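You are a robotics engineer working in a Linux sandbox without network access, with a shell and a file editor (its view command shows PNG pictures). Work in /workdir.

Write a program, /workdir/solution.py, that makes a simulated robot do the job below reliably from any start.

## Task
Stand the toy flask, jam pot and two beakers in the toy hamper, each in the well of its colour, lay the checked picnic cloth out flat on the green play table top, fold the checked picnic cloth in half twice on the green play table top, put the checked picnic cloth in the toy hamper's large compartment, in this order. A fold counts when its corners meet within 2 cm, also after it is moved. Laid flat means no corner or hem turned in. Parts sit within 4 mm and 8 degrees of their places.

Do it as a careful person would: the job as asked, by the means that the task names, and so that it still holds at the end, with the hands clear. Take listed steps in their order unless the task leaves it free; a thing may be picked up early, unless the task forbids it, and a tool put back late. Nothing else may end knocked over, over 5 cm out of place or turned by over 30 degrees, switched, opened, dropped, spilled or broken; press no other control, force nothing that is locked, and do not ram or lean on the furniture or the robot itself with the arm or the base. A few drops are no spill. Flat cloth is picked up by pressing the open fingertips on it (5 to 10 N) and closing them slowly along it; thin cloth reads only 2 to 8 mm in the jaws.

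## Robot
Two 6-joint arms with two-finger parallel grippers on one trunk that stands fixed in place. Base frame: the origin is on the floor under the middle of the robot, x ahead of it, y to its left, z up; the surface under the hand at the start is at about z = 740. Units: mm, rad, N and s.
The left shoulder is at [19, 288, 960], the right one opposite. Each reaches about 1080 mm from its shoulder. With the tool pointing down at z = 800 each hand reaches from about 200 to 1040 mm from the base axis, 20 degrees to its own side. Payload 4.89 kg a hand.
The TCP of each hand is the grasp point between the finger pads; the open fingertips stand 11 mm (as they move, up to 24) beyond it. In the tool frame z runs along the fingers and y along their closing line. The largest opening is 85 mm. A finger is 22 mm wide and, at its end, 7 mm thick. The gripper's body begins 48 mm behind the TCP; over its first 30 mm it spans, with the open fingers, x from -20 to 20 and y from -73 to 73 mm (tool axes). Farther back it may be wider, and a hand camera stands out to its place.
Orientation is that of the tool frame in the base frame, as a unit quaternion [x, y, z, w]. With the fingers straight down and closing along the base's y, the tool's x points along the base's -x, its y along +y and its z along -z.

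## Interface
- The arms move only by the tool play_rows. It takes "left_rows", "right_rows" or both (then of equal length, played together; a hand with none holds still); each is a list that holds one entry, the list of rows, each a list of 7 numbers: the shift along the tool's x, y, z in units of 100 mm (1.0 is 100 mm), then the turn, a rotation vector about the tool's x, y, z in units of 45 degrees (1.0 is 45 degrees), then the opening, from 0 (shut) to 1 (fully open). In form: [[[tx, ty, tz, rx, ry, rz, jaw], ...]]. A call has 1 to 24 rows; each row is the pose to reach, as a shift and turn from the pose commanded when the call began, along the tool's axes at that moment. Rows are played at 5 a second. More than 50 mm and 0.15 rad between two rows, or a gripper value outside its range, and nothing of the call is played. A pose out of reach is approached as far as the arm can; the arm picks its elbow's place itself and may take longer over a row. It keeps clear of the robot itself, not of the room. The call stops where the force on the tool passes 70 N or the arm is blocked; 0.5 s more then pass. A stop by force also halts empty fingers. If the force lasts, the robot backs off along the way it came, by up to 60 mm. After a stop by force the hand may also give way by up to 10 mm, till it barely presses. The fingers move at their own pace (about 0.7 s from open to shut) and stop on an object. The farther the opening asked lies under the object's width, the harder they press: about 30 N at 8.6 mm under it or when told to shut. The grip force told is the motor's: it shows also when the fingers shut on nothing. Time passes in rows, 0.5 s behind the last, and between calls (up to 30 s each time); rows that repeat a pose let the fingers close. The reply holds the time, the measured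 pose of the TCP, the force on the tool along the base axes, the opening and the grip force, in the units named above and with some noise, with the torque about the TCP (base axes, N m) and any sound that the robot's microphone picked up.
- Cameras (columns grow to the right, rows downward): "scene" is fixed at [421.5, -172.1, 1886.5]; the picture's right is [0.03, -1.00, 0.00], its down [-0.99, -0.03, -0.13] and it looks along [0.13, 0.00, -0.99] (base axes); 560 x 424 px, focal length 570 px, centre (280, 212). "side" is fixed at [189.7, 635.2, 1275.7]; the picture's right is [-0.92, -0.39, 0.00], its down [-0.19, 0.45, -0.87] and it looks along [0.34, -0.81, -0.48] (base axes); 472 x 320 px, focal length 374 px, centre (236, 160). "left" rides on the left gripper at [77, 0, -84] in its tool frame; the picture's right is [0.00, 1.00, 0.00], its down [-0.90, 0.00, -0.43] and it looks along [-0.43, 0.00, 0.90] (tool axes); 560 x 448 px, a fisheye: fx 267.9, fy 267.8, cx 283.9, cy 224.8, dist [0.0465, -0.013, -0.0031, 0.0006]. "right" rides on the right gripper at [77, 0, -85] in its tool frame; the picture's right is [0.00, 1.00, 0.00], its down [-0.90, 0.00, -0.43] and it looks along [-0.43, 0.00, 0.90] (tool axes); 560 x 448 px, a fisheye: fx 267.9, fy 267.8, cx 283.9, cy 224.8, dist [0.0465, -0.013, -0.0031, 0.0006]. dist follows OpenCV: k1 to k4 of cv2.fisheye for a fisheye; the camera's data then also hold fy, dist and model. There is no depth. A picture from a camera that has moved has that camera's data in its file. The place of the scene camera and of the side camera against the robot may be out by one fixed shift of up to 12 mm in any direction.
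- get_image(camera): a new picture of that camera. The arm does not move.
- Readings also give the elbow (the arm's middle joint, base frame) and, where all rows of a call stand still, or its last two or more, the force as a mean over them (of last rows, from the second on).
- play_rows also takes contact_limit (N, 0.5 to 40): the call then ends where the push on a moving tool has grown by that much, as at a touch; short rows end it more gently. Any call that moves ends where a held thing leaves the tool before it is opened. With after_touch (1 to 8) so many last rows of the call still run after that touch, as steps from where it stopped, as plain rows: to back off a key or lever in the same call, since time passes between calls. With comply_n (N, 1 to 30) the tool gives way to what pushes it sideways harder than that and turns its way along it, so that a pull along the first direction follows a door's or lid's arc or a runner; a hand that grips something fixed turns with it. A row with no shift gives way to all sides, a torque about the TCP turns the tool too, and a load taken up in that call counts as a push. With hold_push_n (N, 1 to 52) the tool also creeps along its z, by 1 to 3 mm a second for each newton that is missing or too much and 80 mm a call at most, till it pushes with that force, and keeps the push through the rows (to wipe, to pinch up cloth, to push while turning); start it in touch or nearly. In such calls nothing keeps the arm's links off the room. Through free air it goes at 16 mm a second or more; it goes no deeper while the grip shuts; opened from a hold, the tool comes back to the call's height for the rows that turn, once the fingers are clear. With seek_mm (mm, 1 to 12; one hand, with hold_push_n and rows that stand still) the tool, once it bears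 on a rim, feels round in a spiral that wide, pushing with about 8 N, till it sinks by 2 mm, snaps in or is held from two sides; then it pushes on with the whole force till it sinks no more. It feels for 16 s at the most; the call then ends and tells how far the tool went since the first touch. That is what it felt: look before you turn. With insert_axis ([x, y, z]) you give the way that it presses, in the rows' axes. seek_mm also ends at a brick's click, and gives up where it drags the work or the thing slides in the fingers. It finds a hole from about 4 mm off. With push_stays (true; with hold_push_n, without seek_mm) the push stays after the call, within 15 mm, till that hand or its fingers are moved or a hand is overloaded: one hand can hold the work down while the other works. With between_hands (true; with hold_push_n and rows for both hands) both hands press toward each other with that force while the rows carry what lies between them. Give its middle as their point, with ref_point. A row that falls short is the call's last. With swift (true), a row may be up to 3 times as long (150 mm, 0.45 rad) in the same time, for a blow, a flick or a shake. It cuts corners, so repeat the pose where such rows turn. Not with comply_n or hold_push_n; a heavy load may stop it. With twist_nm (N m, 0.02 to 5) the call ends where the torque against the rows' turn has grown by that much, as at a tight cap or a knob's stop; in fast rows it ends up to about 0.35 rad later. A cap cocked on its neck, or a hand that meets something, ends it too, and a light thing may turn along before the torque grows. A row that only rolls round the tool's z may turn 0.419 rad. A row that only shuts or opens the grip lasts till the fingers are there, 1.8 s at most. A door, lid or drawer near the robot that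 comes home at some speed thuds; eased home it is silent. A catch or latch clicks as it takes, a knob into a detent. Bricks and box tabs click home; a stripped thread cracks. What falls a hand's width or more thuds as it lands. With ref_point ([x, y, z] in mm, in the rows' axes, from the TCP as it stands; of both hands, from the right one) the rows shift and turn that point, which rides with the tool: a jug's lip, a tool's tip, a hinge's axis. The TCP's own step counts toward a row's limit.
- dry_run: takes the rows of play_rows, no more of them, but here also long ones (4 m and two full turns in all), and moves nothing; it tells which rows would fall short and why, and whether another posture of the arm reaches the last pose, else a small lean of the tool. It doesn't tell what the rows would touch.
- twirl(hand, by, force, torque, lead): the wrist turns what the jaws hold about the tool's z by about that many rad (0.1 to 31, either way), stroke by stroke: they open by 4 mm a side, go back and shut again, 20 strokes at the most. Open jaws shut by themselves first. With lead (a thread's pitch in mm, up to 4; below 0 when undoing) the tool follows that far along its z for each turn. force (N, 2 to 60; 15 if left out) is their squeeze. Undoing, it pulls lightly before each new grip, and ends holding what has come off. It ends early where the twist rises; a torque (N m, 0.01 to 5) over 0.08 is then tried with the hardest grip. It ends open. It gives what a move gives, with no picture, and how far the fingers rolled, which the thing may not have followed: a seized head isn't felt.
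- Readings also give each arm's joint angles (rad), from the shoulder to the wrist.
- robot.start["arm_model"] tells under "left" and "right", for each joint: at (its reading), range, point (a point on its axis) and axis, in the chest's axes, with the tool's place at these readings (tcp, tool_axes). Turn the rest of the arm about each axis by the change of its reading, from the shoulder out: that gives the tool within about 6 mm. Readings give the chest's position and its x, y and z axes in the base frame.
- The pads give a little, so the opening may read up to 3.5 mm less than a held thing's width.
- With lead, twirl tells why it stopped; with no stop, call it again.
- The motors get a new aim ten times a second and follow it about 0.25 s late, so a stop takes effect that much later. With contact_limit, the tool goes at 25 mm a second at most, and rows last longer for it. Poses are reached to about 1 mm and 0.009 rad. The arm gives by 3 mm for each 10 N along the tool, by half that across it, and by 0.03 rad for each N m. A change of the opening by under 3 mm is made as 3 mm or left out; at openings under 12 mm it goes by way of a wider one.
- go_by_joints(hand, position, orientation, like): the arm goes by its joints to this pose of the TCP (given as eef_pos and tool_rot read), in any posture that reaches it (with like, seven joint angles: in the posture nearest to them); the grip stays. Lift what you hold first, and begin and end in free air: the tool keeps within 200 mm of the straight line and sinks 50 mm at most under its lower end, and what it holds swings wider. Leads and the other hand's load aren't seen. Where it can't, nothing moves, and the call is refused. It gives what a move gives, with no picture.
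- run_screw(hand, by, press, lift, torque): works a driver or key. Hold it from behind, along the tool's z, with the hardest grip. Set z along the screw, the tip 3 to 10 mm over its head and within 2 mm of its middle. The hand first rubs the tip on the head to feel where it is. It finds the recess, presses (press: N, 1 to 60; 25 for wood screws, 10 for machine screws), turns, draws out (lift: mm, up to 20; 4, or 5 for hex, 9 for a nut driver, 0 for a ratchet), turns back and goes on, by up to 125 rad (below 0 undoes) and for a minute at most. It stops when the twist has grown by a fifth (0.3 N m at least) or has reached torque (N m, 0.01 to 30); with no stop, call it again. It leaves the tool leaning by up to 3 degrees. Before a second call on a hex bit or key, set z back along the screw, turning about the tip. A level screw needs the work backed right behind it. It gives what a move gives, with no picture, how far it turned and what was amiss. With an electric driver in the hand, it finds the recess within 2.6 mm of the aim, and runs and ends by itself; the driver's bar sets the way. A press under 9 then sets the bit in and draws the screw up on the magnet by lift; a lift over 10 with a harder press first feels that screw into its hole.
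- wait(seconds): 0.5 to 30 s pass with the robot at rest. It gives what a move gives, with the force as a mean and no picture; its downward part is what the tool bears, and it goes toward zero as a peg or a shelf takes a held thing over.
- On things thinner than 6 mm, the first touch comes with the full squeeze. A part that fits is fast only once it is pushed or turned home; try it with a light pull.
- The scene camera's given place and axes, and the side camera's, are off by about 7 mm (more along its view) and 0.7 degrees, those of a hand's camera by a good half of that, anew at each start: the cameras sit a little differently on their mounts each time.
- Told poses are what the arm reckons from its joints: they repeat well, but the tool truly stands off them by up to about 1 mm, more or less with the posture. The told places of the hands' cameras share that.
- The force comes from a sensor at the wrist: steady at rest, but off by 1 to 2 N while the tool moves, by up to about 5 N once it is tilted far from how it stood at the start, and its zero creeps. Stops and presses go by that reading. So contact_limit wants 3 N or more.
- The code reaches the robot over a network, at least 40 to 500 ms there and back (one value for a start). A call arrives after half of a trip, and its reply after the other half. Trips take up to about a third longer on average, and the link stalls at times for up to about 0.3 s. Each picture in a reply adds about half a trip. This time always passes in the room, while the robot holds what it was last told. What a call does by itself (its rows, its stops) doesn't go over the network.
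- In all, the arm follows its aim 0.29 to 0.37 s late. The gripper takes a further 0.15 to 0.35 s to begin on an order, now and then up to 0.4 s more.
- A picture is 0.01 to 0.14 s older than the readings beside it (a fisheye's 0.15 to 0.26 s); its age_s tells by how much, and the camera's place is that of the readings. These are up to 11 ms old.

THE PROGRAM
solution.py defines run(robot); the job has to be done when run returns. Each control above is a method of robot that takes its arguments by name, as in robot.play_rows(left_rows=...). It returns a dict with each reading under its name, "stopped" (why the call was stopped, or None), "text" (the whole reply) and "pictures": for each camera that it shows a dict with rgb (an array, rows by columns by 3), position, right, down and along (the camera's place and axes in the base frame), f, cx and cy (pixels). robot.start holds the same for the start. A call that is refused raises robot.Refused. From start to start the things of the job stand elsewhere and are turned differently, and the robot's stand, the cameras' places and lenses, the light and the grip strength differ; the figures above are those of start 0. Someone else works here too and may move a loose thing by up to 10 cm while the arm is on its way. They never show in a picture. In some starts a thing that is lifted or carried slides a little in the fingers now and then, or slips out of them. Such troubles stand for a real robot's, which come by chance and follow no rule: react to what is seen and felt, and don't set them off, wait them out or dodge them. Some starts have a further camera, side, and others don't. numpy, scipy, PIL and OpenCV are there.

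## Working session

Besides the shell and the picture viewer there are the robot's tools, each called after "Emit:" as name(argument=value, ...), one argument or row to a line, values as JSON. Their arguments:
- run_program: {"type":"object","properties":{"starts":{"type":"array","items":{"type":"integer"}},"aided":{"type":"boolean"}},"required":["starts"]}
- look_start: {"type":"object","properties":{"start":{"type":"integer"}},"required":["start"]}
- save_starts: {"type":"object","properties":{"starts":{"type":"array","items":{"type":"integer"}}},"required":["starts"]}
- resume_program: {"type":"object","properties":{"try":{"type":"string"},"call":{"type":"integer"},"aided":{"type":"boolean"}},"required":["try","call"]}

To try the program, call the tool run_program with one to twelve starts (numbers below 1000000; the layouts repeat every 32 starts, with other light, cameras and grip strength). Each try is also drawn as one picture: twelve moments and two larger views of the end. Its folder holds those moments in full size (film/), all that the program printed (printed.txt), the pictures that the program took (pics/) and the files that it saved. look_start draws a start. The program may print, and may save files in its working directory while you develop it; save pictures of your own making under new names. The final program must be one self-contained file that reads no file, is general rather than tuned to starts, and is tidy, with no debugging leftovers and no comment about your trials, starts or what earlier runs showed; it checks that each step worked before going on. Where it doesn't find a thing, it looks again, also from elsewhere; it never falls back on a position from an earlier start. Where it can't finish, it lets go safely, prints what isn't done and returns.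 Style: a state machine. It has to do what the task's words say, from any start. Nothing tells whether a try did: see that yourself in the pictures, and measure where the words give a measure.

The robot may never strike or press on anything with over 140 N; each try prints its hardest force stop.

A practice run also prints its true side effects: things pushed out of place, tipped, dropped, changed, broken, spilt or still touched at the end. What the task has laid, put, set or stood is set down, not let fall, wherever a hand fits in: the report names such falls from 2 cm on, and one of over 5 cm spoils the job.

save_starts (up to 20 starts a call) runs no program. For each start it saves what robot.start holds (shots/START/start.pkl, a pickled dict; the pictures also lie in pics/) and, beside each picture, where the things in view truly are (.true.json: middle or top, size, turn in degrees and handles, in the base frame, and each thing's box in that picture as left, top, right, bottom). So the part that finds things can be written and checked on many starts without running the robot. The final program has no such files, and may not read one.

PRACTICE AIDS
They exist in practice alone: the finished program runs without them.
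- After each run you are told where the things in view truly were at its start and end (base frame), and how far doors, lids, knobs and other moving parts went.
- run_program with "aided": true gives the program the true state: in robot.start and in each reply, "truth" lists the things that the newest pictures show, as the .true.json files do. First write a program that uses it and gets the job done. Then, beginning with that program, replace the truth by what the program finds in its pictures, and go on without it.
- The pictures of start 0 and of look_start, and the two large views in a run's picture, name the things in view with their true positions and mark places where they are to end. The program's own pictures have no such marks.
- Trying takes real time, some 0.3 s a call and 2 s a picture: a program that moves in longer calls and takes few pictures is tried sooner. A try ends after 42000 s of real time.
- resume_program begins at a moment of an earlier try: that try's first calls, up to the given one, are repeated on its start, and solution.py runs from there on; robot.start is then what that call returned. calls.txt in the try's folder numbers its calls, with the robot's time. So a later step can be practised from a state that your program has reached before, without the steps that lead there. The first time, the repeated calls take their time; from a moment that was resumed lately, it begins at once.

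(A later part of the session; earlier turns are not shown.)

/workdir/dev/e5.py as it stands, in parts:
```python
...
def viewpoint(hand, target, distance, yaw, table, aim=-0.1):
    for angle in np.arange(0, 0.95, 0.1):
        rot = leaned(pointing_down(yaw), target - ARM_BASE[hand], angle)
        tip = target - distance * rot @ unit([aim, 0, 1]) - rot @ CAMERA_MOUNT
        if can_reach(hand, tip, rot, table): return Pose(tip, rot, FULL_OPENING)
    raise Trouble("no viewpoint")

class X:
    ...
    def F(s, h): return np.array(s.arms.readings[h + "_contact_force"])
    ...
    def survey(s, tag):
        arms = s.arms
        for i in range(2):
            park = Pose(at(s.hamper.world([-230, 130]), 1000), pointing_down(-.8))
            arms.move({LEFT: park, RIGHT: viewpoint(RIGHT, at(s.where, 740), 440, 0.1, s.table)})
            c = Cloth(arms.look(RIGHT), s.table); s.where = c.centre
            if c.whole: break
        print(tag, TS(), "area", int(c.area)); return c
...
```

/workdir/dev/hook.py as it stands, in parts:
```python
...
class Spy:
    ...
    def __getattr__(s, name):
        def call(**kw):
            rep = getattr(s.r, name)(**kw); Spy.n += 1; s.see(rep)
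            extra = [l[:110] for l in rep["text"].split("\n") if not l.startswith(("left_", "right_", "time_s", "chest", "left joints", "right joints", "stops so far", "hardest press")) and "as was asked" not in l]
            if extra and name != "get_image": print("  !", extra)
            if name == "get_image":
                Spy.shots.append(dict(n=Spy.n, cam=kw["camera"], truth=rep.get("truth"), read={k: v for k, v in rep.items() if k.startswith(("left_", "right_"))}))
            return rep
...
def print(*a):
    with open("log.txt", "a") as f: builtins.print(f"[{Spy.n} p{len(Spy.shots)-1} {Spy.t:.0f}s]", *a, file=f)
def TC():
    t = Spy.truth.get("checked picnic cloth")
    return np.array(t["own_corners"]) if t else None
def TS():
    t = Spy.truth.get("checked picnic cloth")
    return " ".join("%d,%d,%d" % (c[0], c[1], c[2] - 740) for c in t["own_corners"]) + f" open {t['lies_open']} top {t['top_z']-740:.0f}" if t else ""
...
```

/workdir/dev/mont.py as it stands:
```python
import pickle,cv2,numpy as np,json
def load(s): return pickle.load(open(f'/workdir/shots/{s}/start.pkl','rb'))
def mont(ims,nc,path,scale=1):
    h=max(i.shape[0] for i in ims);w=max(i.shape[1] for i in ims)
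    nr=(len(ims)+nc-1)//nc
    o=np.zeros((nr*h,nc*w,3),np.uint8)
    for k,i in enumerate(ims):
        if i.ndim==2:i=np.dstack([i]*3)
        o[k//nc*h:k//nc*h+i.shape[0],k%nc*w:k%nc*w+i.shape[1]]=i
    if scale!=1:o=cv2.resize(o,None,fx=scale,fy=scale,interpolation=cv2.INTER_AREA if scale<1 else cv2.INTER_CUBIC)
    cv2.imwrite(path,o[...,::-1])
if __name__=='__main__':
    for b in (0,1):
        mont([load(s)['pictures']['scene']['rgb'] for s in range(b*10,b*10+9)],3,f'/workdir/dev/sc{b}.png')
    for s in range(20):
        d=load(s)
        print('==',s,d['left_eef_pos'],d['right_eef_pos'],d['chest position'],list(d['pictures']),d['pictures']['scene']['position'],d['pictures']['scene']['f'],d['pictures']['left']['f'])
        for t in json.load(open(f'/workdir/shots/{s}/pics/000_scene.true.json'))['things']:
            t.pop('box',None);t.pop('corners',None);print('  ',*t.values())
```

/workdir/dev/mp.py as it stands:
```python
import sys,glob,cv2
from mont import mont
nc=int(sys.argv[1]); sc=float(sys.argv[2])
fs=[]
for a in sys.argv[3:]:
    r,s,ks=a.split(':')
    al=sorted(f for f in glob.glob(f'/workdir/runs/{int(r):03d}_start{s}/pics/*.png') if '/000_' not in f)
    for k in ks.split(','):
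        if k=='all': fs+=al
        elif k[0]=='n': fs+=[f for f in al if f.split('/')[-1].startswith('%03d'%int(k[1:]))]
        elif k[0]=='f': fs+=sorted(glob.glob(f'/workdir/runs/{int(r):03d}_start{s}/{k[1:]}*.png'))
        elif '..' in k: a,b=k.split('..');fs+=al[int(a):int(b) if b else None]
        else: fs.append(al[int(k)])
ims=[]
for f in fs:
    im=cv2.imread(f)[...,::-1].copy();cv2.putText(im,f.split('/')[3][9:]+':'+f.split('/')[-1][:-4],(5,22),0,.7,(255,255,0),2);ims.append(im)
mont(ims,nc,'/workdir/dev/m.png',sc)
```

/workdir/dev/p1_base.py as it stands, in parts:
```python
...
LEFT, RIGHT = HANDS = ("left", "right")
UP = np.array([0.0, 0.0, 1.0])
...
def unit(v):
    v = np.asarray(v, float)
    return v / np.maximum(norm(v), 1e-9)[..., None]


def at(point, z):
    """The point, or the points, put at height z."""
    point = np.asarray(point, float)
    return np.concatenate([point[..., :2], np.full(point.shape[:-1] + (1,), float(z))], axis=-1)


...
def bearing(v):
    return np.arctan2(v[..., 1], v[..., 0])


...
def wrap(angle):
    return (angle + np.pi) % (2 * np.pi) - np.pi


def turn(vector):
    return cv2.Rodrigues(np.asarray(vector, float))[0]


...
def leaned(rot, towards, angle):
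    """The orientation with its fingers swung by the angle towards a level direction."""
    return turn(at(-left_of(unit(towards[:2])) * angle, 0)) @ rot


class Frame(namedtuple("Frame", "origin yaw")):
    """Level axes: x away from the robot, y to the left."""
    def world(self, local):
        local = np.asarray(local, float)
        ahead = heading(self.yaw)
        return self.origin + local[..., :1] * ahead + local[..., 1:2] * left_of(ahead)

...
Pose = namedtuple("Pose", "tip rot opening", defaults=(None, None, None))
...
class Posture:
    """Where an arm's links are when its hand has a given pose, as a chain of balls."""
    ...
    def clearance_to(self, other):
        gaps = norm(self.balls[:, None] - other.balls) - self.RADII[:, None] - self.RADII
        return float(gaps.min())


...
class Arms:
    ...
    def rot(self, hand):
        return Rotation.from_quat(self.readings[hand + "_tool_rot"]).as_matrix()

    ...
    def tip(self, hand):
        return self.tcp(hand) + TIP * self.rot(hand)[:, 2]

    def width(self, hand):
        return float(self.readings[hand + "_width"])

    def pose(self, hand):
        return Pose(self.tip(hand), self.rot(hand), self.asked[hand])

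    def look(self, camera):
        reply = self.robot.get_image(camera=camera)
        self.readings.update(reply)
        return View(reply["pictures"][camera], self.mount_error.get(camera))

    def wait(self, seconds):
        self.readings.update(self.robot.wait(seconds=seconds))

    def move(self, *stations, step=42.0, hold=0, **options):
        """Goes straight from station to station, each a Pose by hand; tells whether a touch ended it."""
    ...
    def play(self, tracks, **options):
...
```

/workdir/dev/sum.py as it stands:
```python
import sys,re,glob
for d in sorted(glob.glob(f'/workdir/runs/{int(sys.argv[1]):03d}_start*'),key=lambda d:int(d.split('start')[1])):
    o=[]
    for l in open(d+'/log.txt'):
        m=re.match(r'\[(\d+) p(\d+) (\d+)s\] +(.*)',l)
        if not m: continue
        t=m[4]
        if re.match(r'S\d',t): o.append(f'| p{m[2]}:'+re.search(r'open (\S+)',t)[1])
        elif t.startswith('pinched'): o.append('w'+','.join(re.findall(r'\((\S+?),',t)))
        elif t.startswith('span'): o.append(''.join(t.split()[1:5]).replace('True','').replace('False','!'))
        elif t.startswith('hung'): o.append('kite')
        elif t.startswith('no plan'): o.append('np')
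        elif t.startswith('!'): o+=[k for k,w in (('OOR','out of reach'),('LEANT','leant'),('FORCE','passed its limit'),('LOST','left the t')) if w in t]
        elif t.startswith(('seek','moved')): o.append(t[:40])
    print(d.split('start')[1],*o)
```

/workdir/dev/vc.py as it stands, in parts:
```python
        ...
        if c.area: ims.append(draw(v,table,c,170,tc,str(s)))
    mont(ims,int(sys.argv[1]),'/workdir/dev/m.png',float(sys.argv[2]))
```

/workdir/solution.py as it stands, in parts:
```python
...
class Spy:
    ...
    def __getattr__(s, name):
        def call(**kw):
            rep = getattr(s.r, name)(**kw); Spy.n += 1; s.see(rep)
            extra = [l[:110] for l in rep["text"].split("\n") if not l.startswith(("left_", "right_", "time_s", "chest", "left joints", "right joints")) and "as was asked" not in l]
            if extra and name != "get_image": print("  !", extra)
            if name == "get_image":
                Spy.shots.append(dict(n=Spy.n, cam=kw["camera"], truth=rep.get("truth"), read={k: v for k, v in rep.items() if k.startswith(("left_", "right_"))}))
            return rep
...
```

```bash
cd /workdir/dev
python3 - <<'EOF'
s=open('hook.py').read()
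s=s.replace('"left joints", "right joints"))','"left joints", "right joints", "stops so far", "hardest press"))')
open('hook.py','w').write(s)
s=open('sum.py').read()
s=s.replace("elif t.startswith('!'): o.append(t[:130].replace('out of reach, approached as far as','OOR'))","elif t.startswith('!'): o+=[k for k,w in (('OOR','out of reach'),('LEANT','leant'),('FORCE','passed its limit'),('LOST','left the t')) if w in t]")
open('sum.py','w').write(s)
EOF
cd ../runs; for s in 3 18 1 22 8; do echo == $s; grep -v "\! \['stops so far[^']*'\]$" 007_start$s/log.txt | grep -v "\! \['hardest[^']*', 'stops so far[^']*'\]$" | grep -B2 -E "leant|passed its|out of reach" | grep -v corners | cut -c1-170; done; tail -3 007_start3/calls.txt | cut -c1-300
```

```text
== 3
[50 p17 108s]  spread [ 645.8 -473.3] [ 496.8 -362. ] swing -0.9 yaw/lean [[-0.6, 0.3], [3.3, 0.0]]
[53 p17 124s]  pinched [(2.1, 34.7, 7.5, 7.8), (1.6, 34.4, 1.5, 3.7)]
[54 p17 128s]   ! ['the right forearm leant on something, up to 84 N', 'hardest press of base, trunk or arm so far: 41 N', 'stops so far: 1', 'stopped in row 12 (right ha
--
[78 p25 184s]  spread [ 654.8 -468.9] [ 472.9 -456. ] swing -1.5 yaw/lean [[-0.1, 0.6], [3.9, 0.0]]
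[81 p25 204s]  pinched [(1.6, 35.2, 7.5, 7.7), (2.3, 4.7, 1.5, 6.3)]
[82 p25 208s]   ! ['the right forearm leant on something, up to 69 N', 'hardest press of base, trunk or arm so far: 41 N', 'stops so far: 2', 'stopped in row 10 (right ha
== 18
[48 p17 79s]  spread [ 686.4 -397.6] [ 455.  -316.1] swing -1.2 yaw/lean [[-0.3, 0.0], [3.6, 0.1]]
[51 p17 95s]  pinched [(2.1, 8.8, 1.2, 7.2), (1.8, 10.6, 1.8, 5.3)]
[52 p17 98s]   ! ['the right forearm leant on something, up to 34 N', 'stops so far: 1', 'stopped in row 12 (right hand): the arm was blocked; the commanded pose is now t
--
[102 p31 238s]  spread [ 711.  -376.6] [ 451.5 -346.1] swing -1.5 yaw/lean [[-0.1, 0.0], [3.8, 0.0]]
[105 p31 254s]  pinched [(2.8, 27.6, 1.8, 6.3), (1.8, 1.0, 1.4, 7.1)]
[106 p31 257s]   ! ['the right forearm leant on something, up to 29 N', 'stops so far: 2', 'stopped in row 11 (right hand): the arm was blocked; the commanded pose is now
[106 p31 257s] TROUBLE stopped in row 11 (right hand): the arm was blocked; the commanded pose is now the measured one
[107 p32 257s]  tr 667,-410,1 700,-123,1 450,-119,4 485,-328,148 open 0.73 top 148
[110 p32 262s]   ! ['the right forearm leant on something, up to 4 N', 'stops so far: 2']
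== 1
[81 p26 270s]  spread [ 902.7 -155. ] [613.4 -96.8] swing -1.4 yaw/lean [[-0.2, 0.0], [-0.2, 0.0]]
[82 p26 274s]   ! ['stops so far: 1, the hardest at 98 N', 'stopped in row 12 (left hand): the force on the tool passed its limit at 98 N (the readings are from after the
[82 p26 274s] TROUBLE stopped in row 12 (left hand): the force on the tool passed its limit at 98 N (the readings are from after the stop); the commanded pose is now the 
== 22
[48 p17 85s]  spread [ 570.2 -426.4] [ 409.3 -331.2] swing -1.0 yaw/lean [[-0.5, 0.1], [3.4, 0.2]]
[51 p17 103s]  pinched [(1.7, 28.2, 1.2, 4.9), (2.0, 3.8, 1.7, 6.3)]
[52 p17 107s]   ! ['right hand out of reach, approached as far as the arm can: row 16 (row 16: the arm would meet the other arm; s']
[52 p17 107s] TROUBLE the left hand fell short of its pose
[53 p18 107s]  tr 434,-355,71 417,-312,1 499,-300,2 575,-407,136 open 0.17 top 163
[56 p18 112s]   ! ['left hand out of reach, approached as far as the arm can: row 1 (row 1: the arm would meet the other arm; shor']
== 8
[97 p33 230s]  spread [ 459.8 -360.4] [ 733.8 -265.9] swing -1.9 yaw/lean [[0.3, 0.0], [4.3, 0.1]]
[98 p33 235s]   ! ['left hand out of reach, approached as far as the arm can: row 18 (row 18: the arm would meet the other arm; sh', 'right hand out of reach, approached 
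[98 p33 235s] TROUBLE the left hand fell short of its pose
[99 p34 235s]  tr 542,-113,1 613,-17,0 727,-265,1 455,-357,13 open 0.75 top 28
[102 p34 240s]   ! ['left hand out of reach, approached as far as the arm can: row 2 (row 2: the arm would meet the other arm; shor']
117 304.1 s get_image
118 305.9 s play_rows
119 307.8 s play_rowsgrep: grep: warning: stray \ before !warning: stray \ before !

grep: warning: stray \ before !
grep: warning: stray \ before !
grep: warning: stray \ before !
grep: warning: stray \ before !
grep: warning: stray \ before !
grep: warning: stray \ before !
grep: warning: stray \ before !
grep: warning: stray \ before !
```

```bash
cd /workdir/dev; cat > crop.py <<'EOF'
# python3 crop.py ncols scale x0 y0 x1 y1 run:start:idx,...
import sys,glob,cv2
from mont import mont
nc=int(sys.argv[1]); sc=float(sys.argv[2]); x0,y0,x1,y1=map(int,sys.argv[3:7]); ims=[]
for a in sys.argv[7:]:
    r,s,ks=a.split(':')
    al=sorted(f for f in glob.glob(f'/workdir/runs/{int(r):03d}_start{s}/pics/*.png') if '/000_' not in f)
    for k in ks.split(','):
        im=cv2.imread(al[int(k)])[y0:y1,x0:x1,::-1].copy(); cv2.putText(im,f'{s}:p{k}',(3,14),0,.5,(255,255,0),2); ims.append(im)
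mont(ims,nc,'/workdir/dev/m.png',sc)
EOF
python3 crop.py 6 1.1 150 170 420 400 7:0:18,25,31 7:9:18,21,28,30,33,37 7:13:23,26,29,32 7:8:19,25,28,31 7:5:21,24,27 7:10:33,36 7:2:25,26
```

```text
(no output)
```

View /workdir/dev/m.png

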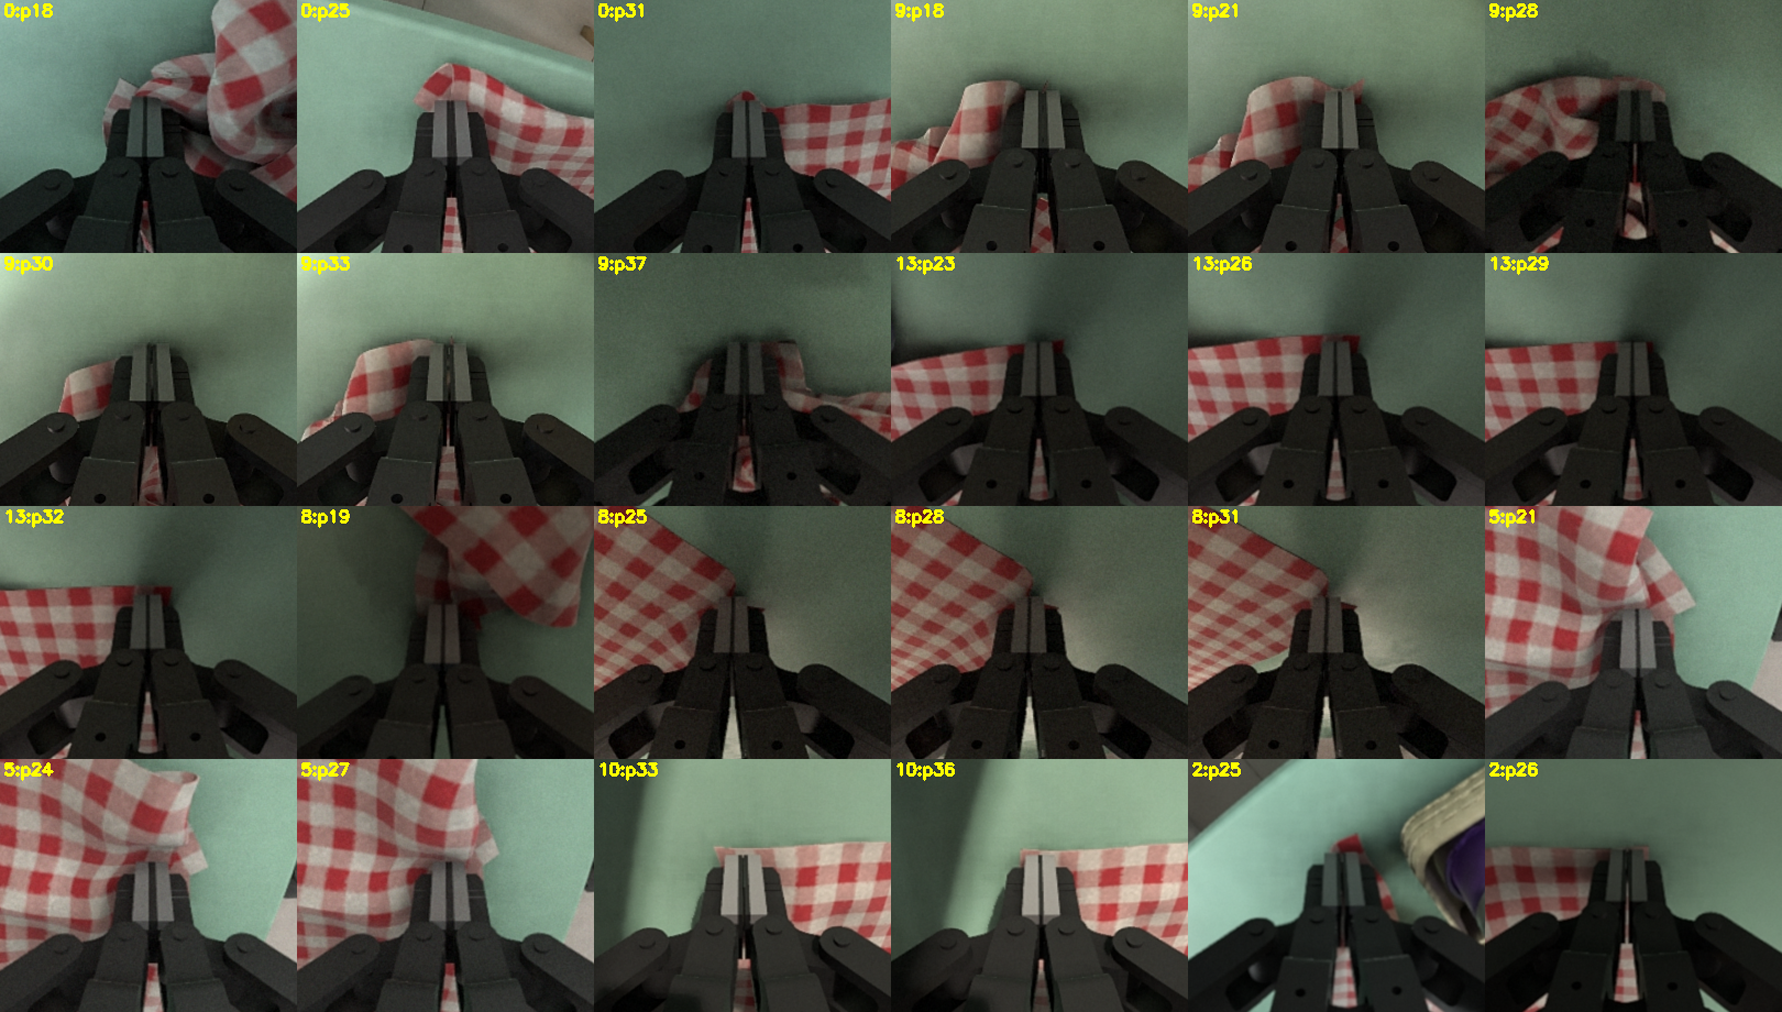

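```bash
cd /workdir/dev; python3 - <<'EOF'
import glob,cv2
from mont import mont
def P(s,k): return cv2.imread(sorted(f for f in glob.glob(f'/workdir/runs/007_start{s}/pics/*.png') if '/000_' not in f)[k])[...,::-1]
def C(s,k,x0,y0,w,h): return cv2.resize(P(s,k)[y0:y0+h,x0:x0+w],(560,400),interpolation=cv2.INTER_CUBIC)
mont([C(0,29,160,40,210,150),C(0,36,170,110,210,150),C(0,34,120,110,168,120),C(0,38,120,100,168,120),C(0,39,0,48,560,400),C(0,42,0,48,560,400)],3,'m.png',1)
EOF
ls ../runs/007_start0/film; python3 -c "
import cv2,glob
print([cv2.imread(f).shape for f in sorted(glob.glob('/workdir/runs/007_start0/film/*.png'))[-3:]])"
```

```text
00_0s.png
01_19s.png
02_34s.png
03_51s.png
04_68s.png
05_93s.png
06_115s.png
07_140s.png
08_177s.png
09_215s.png
10_248s.png
11_287s.png
[(400, 640, 3), (400, 640, 3), (400, 640, 3)]
```

View /workdir/dev/m.png

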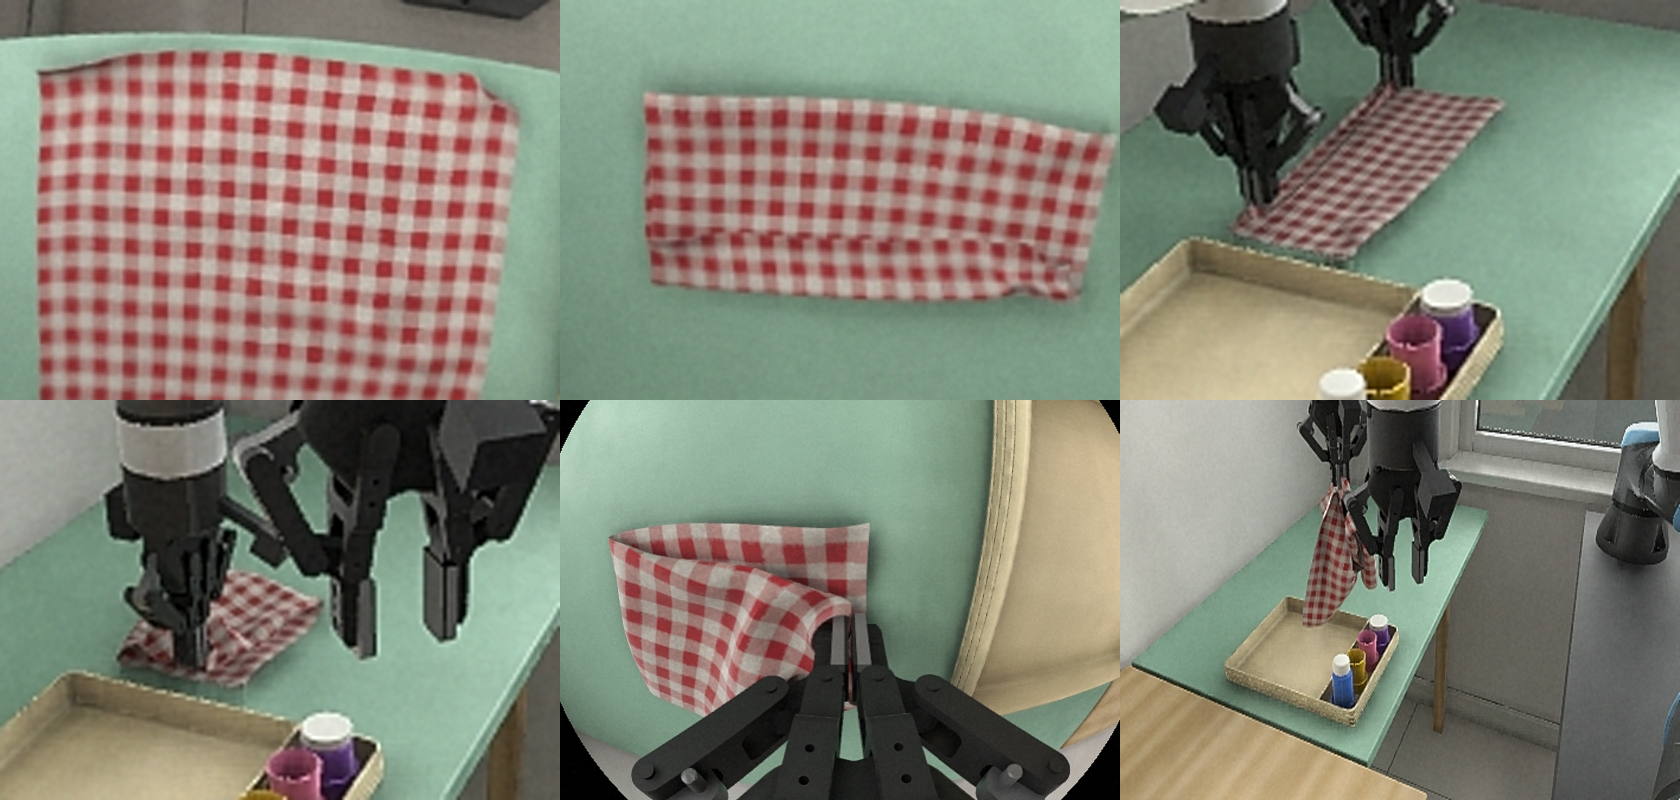

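```bash
cd /workdir/dev
cat > r0.py <<'EOF'

class R(X):
    def __init__(s, robot, hamper=(599, 89), cal=(-2.1, -3.7, -2.1, -.0052, -.0035, .0035)):
        robot.start.update(robot.wait(seconds=.5)); X.__init__(s, robot)
        s.hamper = Frame(np.array(hamper, float), 0.); s.table = Frame(s.hamper.origin + [75, -268], 0.); s.where = s.hamper.world([0, -300]); s.arms.mount_error[RIGHT] = np.array(cal); s.L = 280
    def see(s, tag, cam=RIGHT): s.arms.look(cam); print(tag, TS()); return TC()
    def down(s, poses, w):
        s.arms.move({h: Pose(at(p.tip, max(790, s.arms.tip(h)[2] - 100)), p.rot, w) for h, p in poses.items()}, poses, hold=1)
    def jaws(s, hands, js, **kw):
        s.arms.play({h: [s.arms.pose(h)._replace(opening=j) for j in js] for h in hands}, **kw)
        print("  jaws", [(s.arms.width(h), s.arms.readings[h + "_grasp_force"], round(s.arms.tip(h)[2] - 740, 1), round(s.F(h)[2], 1)) for h in hands])
    def pinch2(s, poses, w, push=6, step=6):
        s.down(poses, w); s.jaws(list(poses), [w] * 4 + list(np.arange(w - step, 11, -step)) + [0] * 3, hold_push_n=push)
        return all(s.arms.width(h) > .8 for h in poses)
    def up(s, hands, dz, step=25): s.arms.move({h: Pose(s.arms.tip(h) + dz * UP) for h in hands}, step=step)
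    def iron(s, hands, w, push=4):
        s.jaws(hands, [0] * 3 + list(np.arange(14, w + 1, 8.)) + [w], hold_push_n=push); s.up(hands, 45)
EOF
cat > r1.py <<'EOF'

def run(robot):
    s = R(robot); A = s.arms; c = s.see("start"); P = pointing_down
    # brush the standing corners outward
    d = {LEFT: unit([-1, 1]), RIGHT: unit([-1, -.4])}; k = {LEFT: np.array([456, -74.]), RIGHT: np.array([452, -357.])}
    s.down({LEFT: Pose(at(k[LEFT] - 45 * d[LEFT], 744), P(-3 * np.pi / 4)), RIGHT: Pose(at(k[RIGHT] - 45 * d[RIGHT], 744), P(1.9))}, 0)
    A.move({h: Pose(at(k[h] + 4 * d[h], 744)) for h in HANDS}, step=8); print(s.F(LEFT), s.F(RIGHT)); s.up(HANDS, 50); A.look(LEFT); c = s.see("brushed")
    # ridge pinch at the far corners: left across the hem, right along the diagonal
    s.pinch2({LEFT: Pose(at(c[0, :2] + [-27, -15], 745), P(-np.pi / 2)), RIGHT: Pose(at(c[3, :2] + [-27, 13], 745), P(np.pi / 2))}, 46)
    A.look(LEFT); s.see("pinched"); s.up(HANDS, 40); A.look(LEFT); s.see("lifted"); s.up(HANDS, -37)
    s.iron(HANDS, 50); A.look(LEFT); c = s.see("ironed")
    # steer
    m = c.mean(0); A.move({LEFT: Pose(np.array([450, 250, 950.]), P(-.8))})
    s.down({RIGHT: Pose(at(m, 734), P(1.5))}, 85); s.jaws([RIGHT], [85] * 4, hold_push_n=5)
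    A.move({RIGHT: Pose(A.tip(RIGHT) + [60, -60, 0])}, {RIGHT: Pose(None, P(.7))}, step=15, hold_push_n=5); print(s.F(RIGHT))
    s.up([RIGHT], 60); s.survey("steered"); c2 = TC(); print(c2.mean(0) - m, wrap(bearing(c2 - c2.mean(0)) - bearing(c - m)) * 57.3)
EOF
cat > b.sh <<'EOF'
cd /workdir/dev; cat p1_base.py p2_vision.py p3_toys.py p4_cloth.py e5.py r0.py $1 hook.py > ../solution.py; python3 -m py_compile ../solution.py
EOF
sh b.sh r1.py
```

```text
(no output)
```

Emit:
resume_program(
  try="007_start0",
  call=96,
  aided=true,
)

```text
start 0: the program ran to its end; ended at 261 s after 26 calls; force stops 0; side effects: none; picture: runs/008_start0/film.png
truly, at the start (base frame, mm): toy flask middle [512.0, -102.0, 781.0], turned -81.0 degrees; toy beaker middle [659.0, -127.0, 765.0], turned -69.0 degrees; toy beaker middle [632.0, -62.0, 765.0], turned 62.0 degrees; toy jam pot middle [704.0, -64.0, 764.0], turned 19.0 degrees; checked picnic cloth middle [604.0, -351.0, 759.0], its own corners [[525.0, -363.0, 743.0], [530.0, -272.0, 741.0], [571.0, -286.0, 742.0], [663.0, -477.0, 743.0]], 23% lying open; green play table top top [675.0, -185.0, 740.0], turned 90.0 degrees; toy hamper's large compartment top [631.0, 83.0, 744.0], turned 90.0 degrees; toy hamper middle [600.0, 83.0, 755.0], turned -90.0 degrees
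truly, at the end (base frame, mm): toy flask middle [500.0, 158.0, 785.0], turned -81.0 degrees; toy beaker middle [502.0, 110.0, 769.0], turned -69.0 degrees; toy beaker middle [503.0, 63.0, 769.0], turned 62.0 degrees; toy jam pot middle [503.0, 14.0, 768.0], turned 87.0 degrees; checked picnic cloth middle [656.0, -265.0, 744.0], its own corners [[836.0, -194.0, 741.0], [567.0, -111.0, 755.0], [476.0, -300.0, 750.0], [713.0, -456.0, 741.0]], 85% lying open; green play table top top [675.0, -185.0, 740.0], turned 90.0 degrees; toy hamper's large compartment top [631.0, 89.0, 744.0], turned 91.0 degrees; toy hamper middle [599.0, 89.0, 755.0], turned -89.0 degrees
```

```bash
cd /workdir/dev; cut -c1-200 ../runs/008_start0/log.txt; python3 crop.py 5 0.95 100 30 480 400 8:0:0,1,2,3,4,5,6,7,8,9
```

```text
[2 p0 216s] start 736,-70,8 465,-82,15 460,-357,14 736,-360,1 open 0.97 top 15
[4 p0 224s] [ 0.  -0.7  0.3] [ 1.  -0.1  1. ]
[7 p2 225s] brushed 736,-70,8 452,-74,15 453,-358,11 736,-360,1 open 0.97 top 15
[9 p2 238s]   jaws [(1.9, 29.7, 1.2, 6.7), (2.2, 8.2, 0.8, 4.7)]
[11 p4 238s] pinched 721,-71,0 467,-74,15 465,-360,11 723,-359,1 open 0.9 top 17
[14 p6 240s] lifted 716,-70,25 471,-75,14 471,-359,11 714,-360,24 open 0.87 top 53
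[16 p6 244s]   jaws [(50.3, 0.1, -1.7, 1.4), (50.3, 0.0, -1.4, 1.3)]
[19 p8 246s] ironed 743,-72,1 471,-74,14 469,-359,11 744,-361,1 open 0.94 top 14
[22 p8 253s]   jaws [(85.1, 0.1, -10.3, 0.4)]
[23 p8 257s] [-0.4 -0.7  4.7]
[26 p9 260s] steered 836,-194,1 567,-111,15 476,-300,10 713,-456,1 open 0.85 top 31 area 74320
[26 p9 260s] [ 41.2 -48.8   0. ] [-25.9 -15.9 -34.6 -24.7]
[26 p9 260s] real 1863
```

View /workdir/dev/m.png

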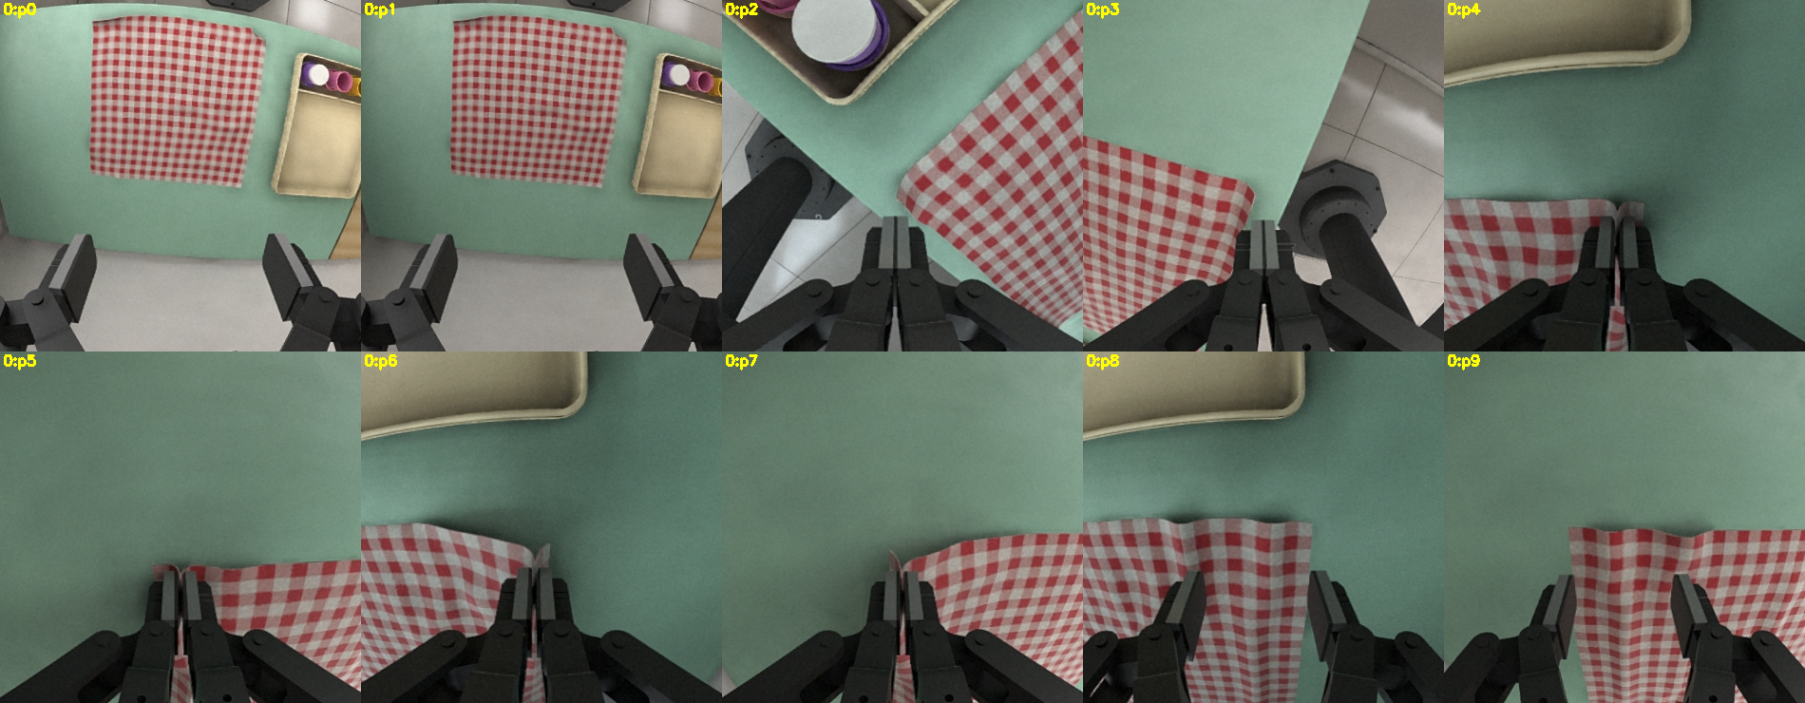

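```bash
cd /workdir/dev
cat >> r0.py <<'EOF'
    def lay(s, yaws, swing, end, u, hang, tilt=.8, run=200, z0=740, leans=None, clear=0, zend=8):
        A = s.arms; H = list(yaws); tips = {h: A.tip(h)[:2] for h in H}; mid = np.mean(list(tips.values()), 0); rots = {h: A.rot(h) for h in H}; u = np.array(u, float)
        def st(m, z, part=1., t=0.):
            Rz = turn(UP * swing * part)
            return {h: Pose(at(m, z) + Rz @ at(tips[h] - mid, 0), leaned(Rz @ rots[h], -u, t)) for h in H}
        top = end - u * run; Z = z0 + hang + 25 + clear
        S1 = [st(mid, Z, 0), *(st(mid + (top - mid) * p, Z, p) for p in (.25, .5, .75, 1))]
        S2 = [st(top, z0 + hang + 4), st(top + u * run * .3, z0 + hang - 22, 1, tilt * .2), st(top + u * run * .7, z0 + hang * .4, 1, tilt * .7), st(end, z0 + zend, 1, tilt)]
        if len(H) > 1: print("  gaps", [int(Posture(LEFT, *q[LEFT][:2]).clearance_to(Posture(RIGHT, *q[RIGHT][:2]))) for q in S1 + S2])
        A.move(*S1, step=22, hold=2); s.see(" hung", "side"); A.move(*S2, step=18); s.see(" laid", "side")
        A.move({h: Pose(opening=16) for h in H}, hold=1)
        A.move({h: Pose(A.tip(h) - 35 * A.rot(h)[:, 2]) for h in H}, {h: Pose(A.tip(h) - 35 * A.rot(h)[:, 2] + 80 * UP) for h in H}, step=20)
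EOF
cat > r2.py <<'EOF'

def run(robot):
    s = R(robot); A = s.arms; c = s.see("start"); P = pointing_down
    a, b = c[0, :2] - [137, 18], c[3, :2] + [-140, 14]
    s.pinch2({LEFT: Pose(at(a, 745), P(-np.pi / 2)), RIGHT: Pose(at(b, 745), P(np.pi / 2))}, 44); s.see("pinched")
    s.lay(dict.fromkeys(HANDS), 0, np.array([480, -220.]), (-1, 0), 120)
    k = s.survey("fold1"); c = TC(); lo, hi = k.outline.min(0), k.outline.max(0); print(lo, hi); y = c[:, 1].mean()
    g = {LEFT: Pose(np.array([lo[0] + 16, y, 750]), P(0, .35)), RIGHT: Pose(np.array([min(c[:, 0]) - 13, y, 748]), P(0, -.2))}
    print(Posture(LEFT, *g[LEFT][:2]).clearance_to(Posture(RIGHT, *g[RIGHT][:2])))
    A.move({RIGHT: Pose(at(g[RIGHT].tip, 850), g[RIGHT].rot, 48)}); A.move({LEFT: Pose(at(g[LEFT].tip, 850), g[LEFT].rot, 48)})
    s.pinch2(g, 48); A.look(LEFT); s.see("pinched")
    s.lay(dict.fromkeys(HANDS), -np.pi / 2, np.array([480, -220.]), (-1, 0), 120)
    k = s.survey("fold2"); A.move({RIGHT: viewpoint(RIGHT, at(k.centre, 745), 220, .8, s.table, -.45)}); A.look(RIGHT); A.look("side")
EOF
sh b.sh r2.py
```

```text
(no output)
```

Emit:
resume_program(
  try="007_start0",
  call=96,
  aided=true,
)

```text
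start 0: the program ran to its end; ended at 234 s after 8 calls; force stops 0; side effects: picnic cloth is still touched; picture: runs/009_start0/film.png
truly, at the start (base frame, mm): toy flask middle [512.0, -102.0, 781.0], turned -81.0 degrees; toy beaker middle [659.0, -127.0, 765.0], turned -69.0 degrees; toy beaker middle [632.0, -62.0, 765.0], turned 62.0 degrees; toy jam pot middle [704.0, -64.0, 764.0], turned 19.0 degrees; checked picnic cloth middle [604.0, -351.0, 759.0], its own corners [[525.0, -363.0, 743.0], [530.0, -272.0, 741.0], [571.0, -286.0, 742.0], [663.0, -477.0, 743.0]], 23% lying open; green play table top top [675.0, -185.0, 740.0], turned 90.0 degrees; toy hamper's large compartment top [631.0, 83.0, 744.0], turned 90.0 degrees; toy hamper middle [600.0, 83.0, 755.0], turned -90.0 degrees
truly, at the end (base frame, mm): toy flask middle [500.0, 158.0, 785.0], turned -81.0 degrees; toy beaker middle [502.0, 110.0, 769.0], turned -69.0 degrees; toy beaker middle [503.0, 63.0, 769.0], turned 62.0 degrees; toy jam pot middle [503.0, 14.0, 768.0], turned 87.0 degrees; checked picnic cloth middle [551.0, -215.0, 744.0], its own corners [[603.0, -64.0, 754.0], [597.0, -88.0, 741.0], [619.0, -361.0, 741.0], [625.0, -357.0, 741.0]], 48% lying open; green play table top top [675.0, -185.0, 740.0], turned 90.0 degrees; toy hamper's large compartment top [631.0, 89.0, 744.0], turned 91.0 degrees; toy hamper middle [599.0, 89.0, 755.0], turned -89.0 degrees
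CRASH
```

```bash
cd /workdir/dev; cut -c1-260 ../runs/009_start0/log.txt | grep -v '^  '; python3 mp.py 4 1 9:0:2,3,4,ffilm/11
```

```text
[2 p0 216s] start 736,-70,8 465,-82,15 460,-357,14 736,-360,1 open 0.97 top 15
[4 p0 226s]   jaws [(1.9, 29.6, 1.4, 5.7), (1.9, 30.1, 1.1, 5.7)]
[5 p1 226s] pinched 707,-60,8 487,-80,15 476,-357,13 725,-353,1 open 0.84 top 19
[5 p1 226s]   gaps [152, 152, 152, 152, 152, 152, 152, 151, 149]
[7 p2 229s]  hung 714,-70,35 660,-86,30 670,-363,17 697,-358,12 open 0.11 top 156
[8 p2 234s]   ! ["right hand out of reach, approached as far as the arm can: row 16 (row 16: the arm would meet the robot's body"]
[8 p2 234s] CRASH  120)
<run_path>.Trouble: the left hand fell short of its pose

[8 p2 234s] real 227Traceback (most recent call last):
  File "/workdir/dev/mp.py", line 13, in <module>
    else: fs.append(al[int(k)])
                    ~~^^^^^^^^
IndexError: list index out of range
```

View /workdir/dev/m.png

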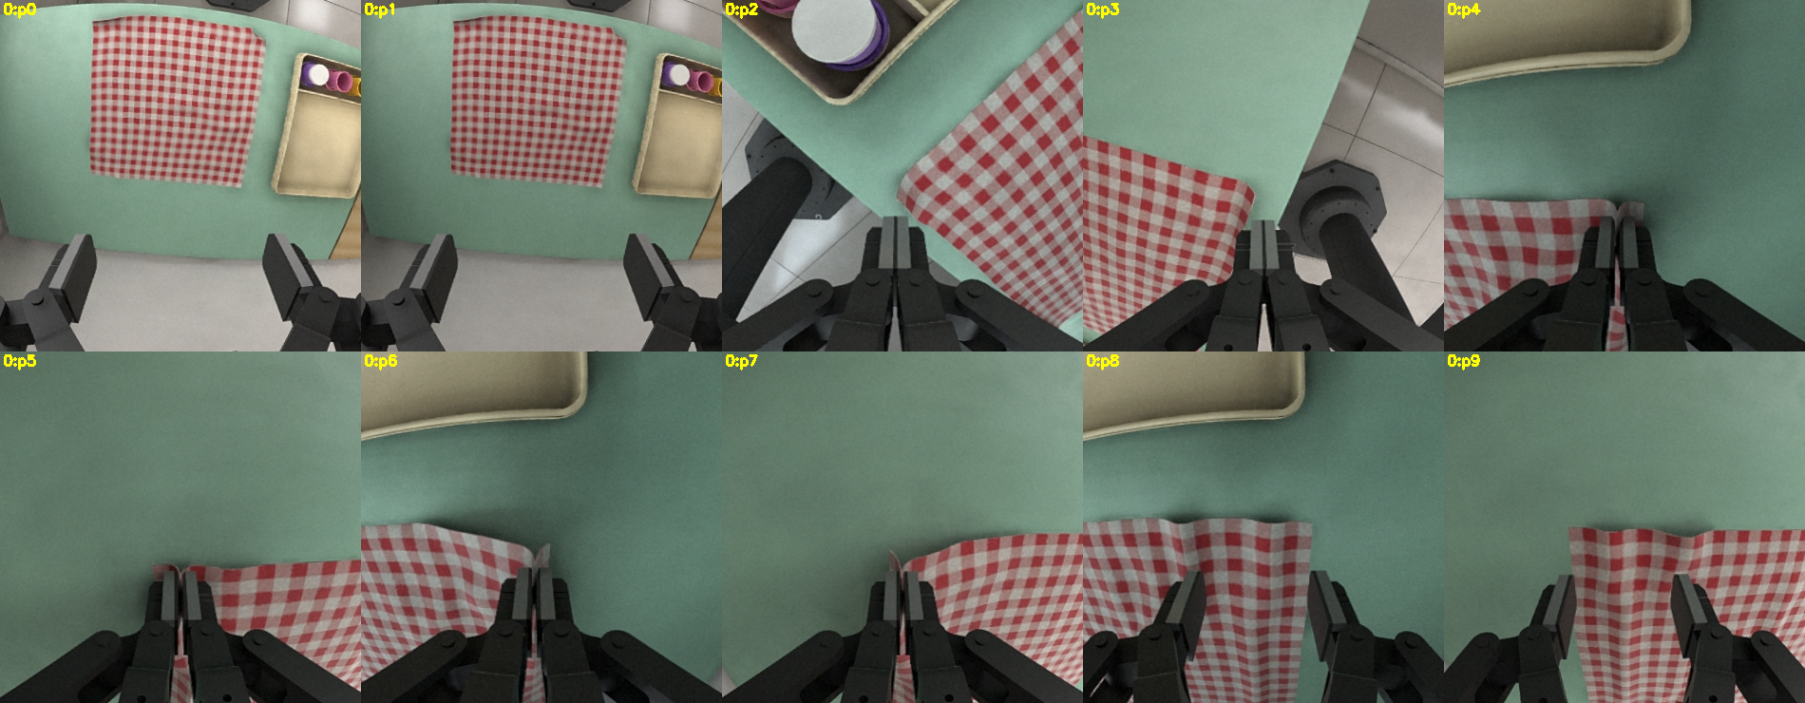

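```bash
cd /workdir/dev; python3 mp.py 3 1 9:0:2,3,ffilm/11 || python3 mp.py 3 1 9:0:2,3; ls ../runs/009_start0/film
```

```text
00_215s.png
01_215s.png
02_215s.png
03_229s.png
04_229s.png
05_229s.png
06_229s.png
07_229s.png
08_229s.png
09_234s.png
10_234s.png
11_234s.png
```

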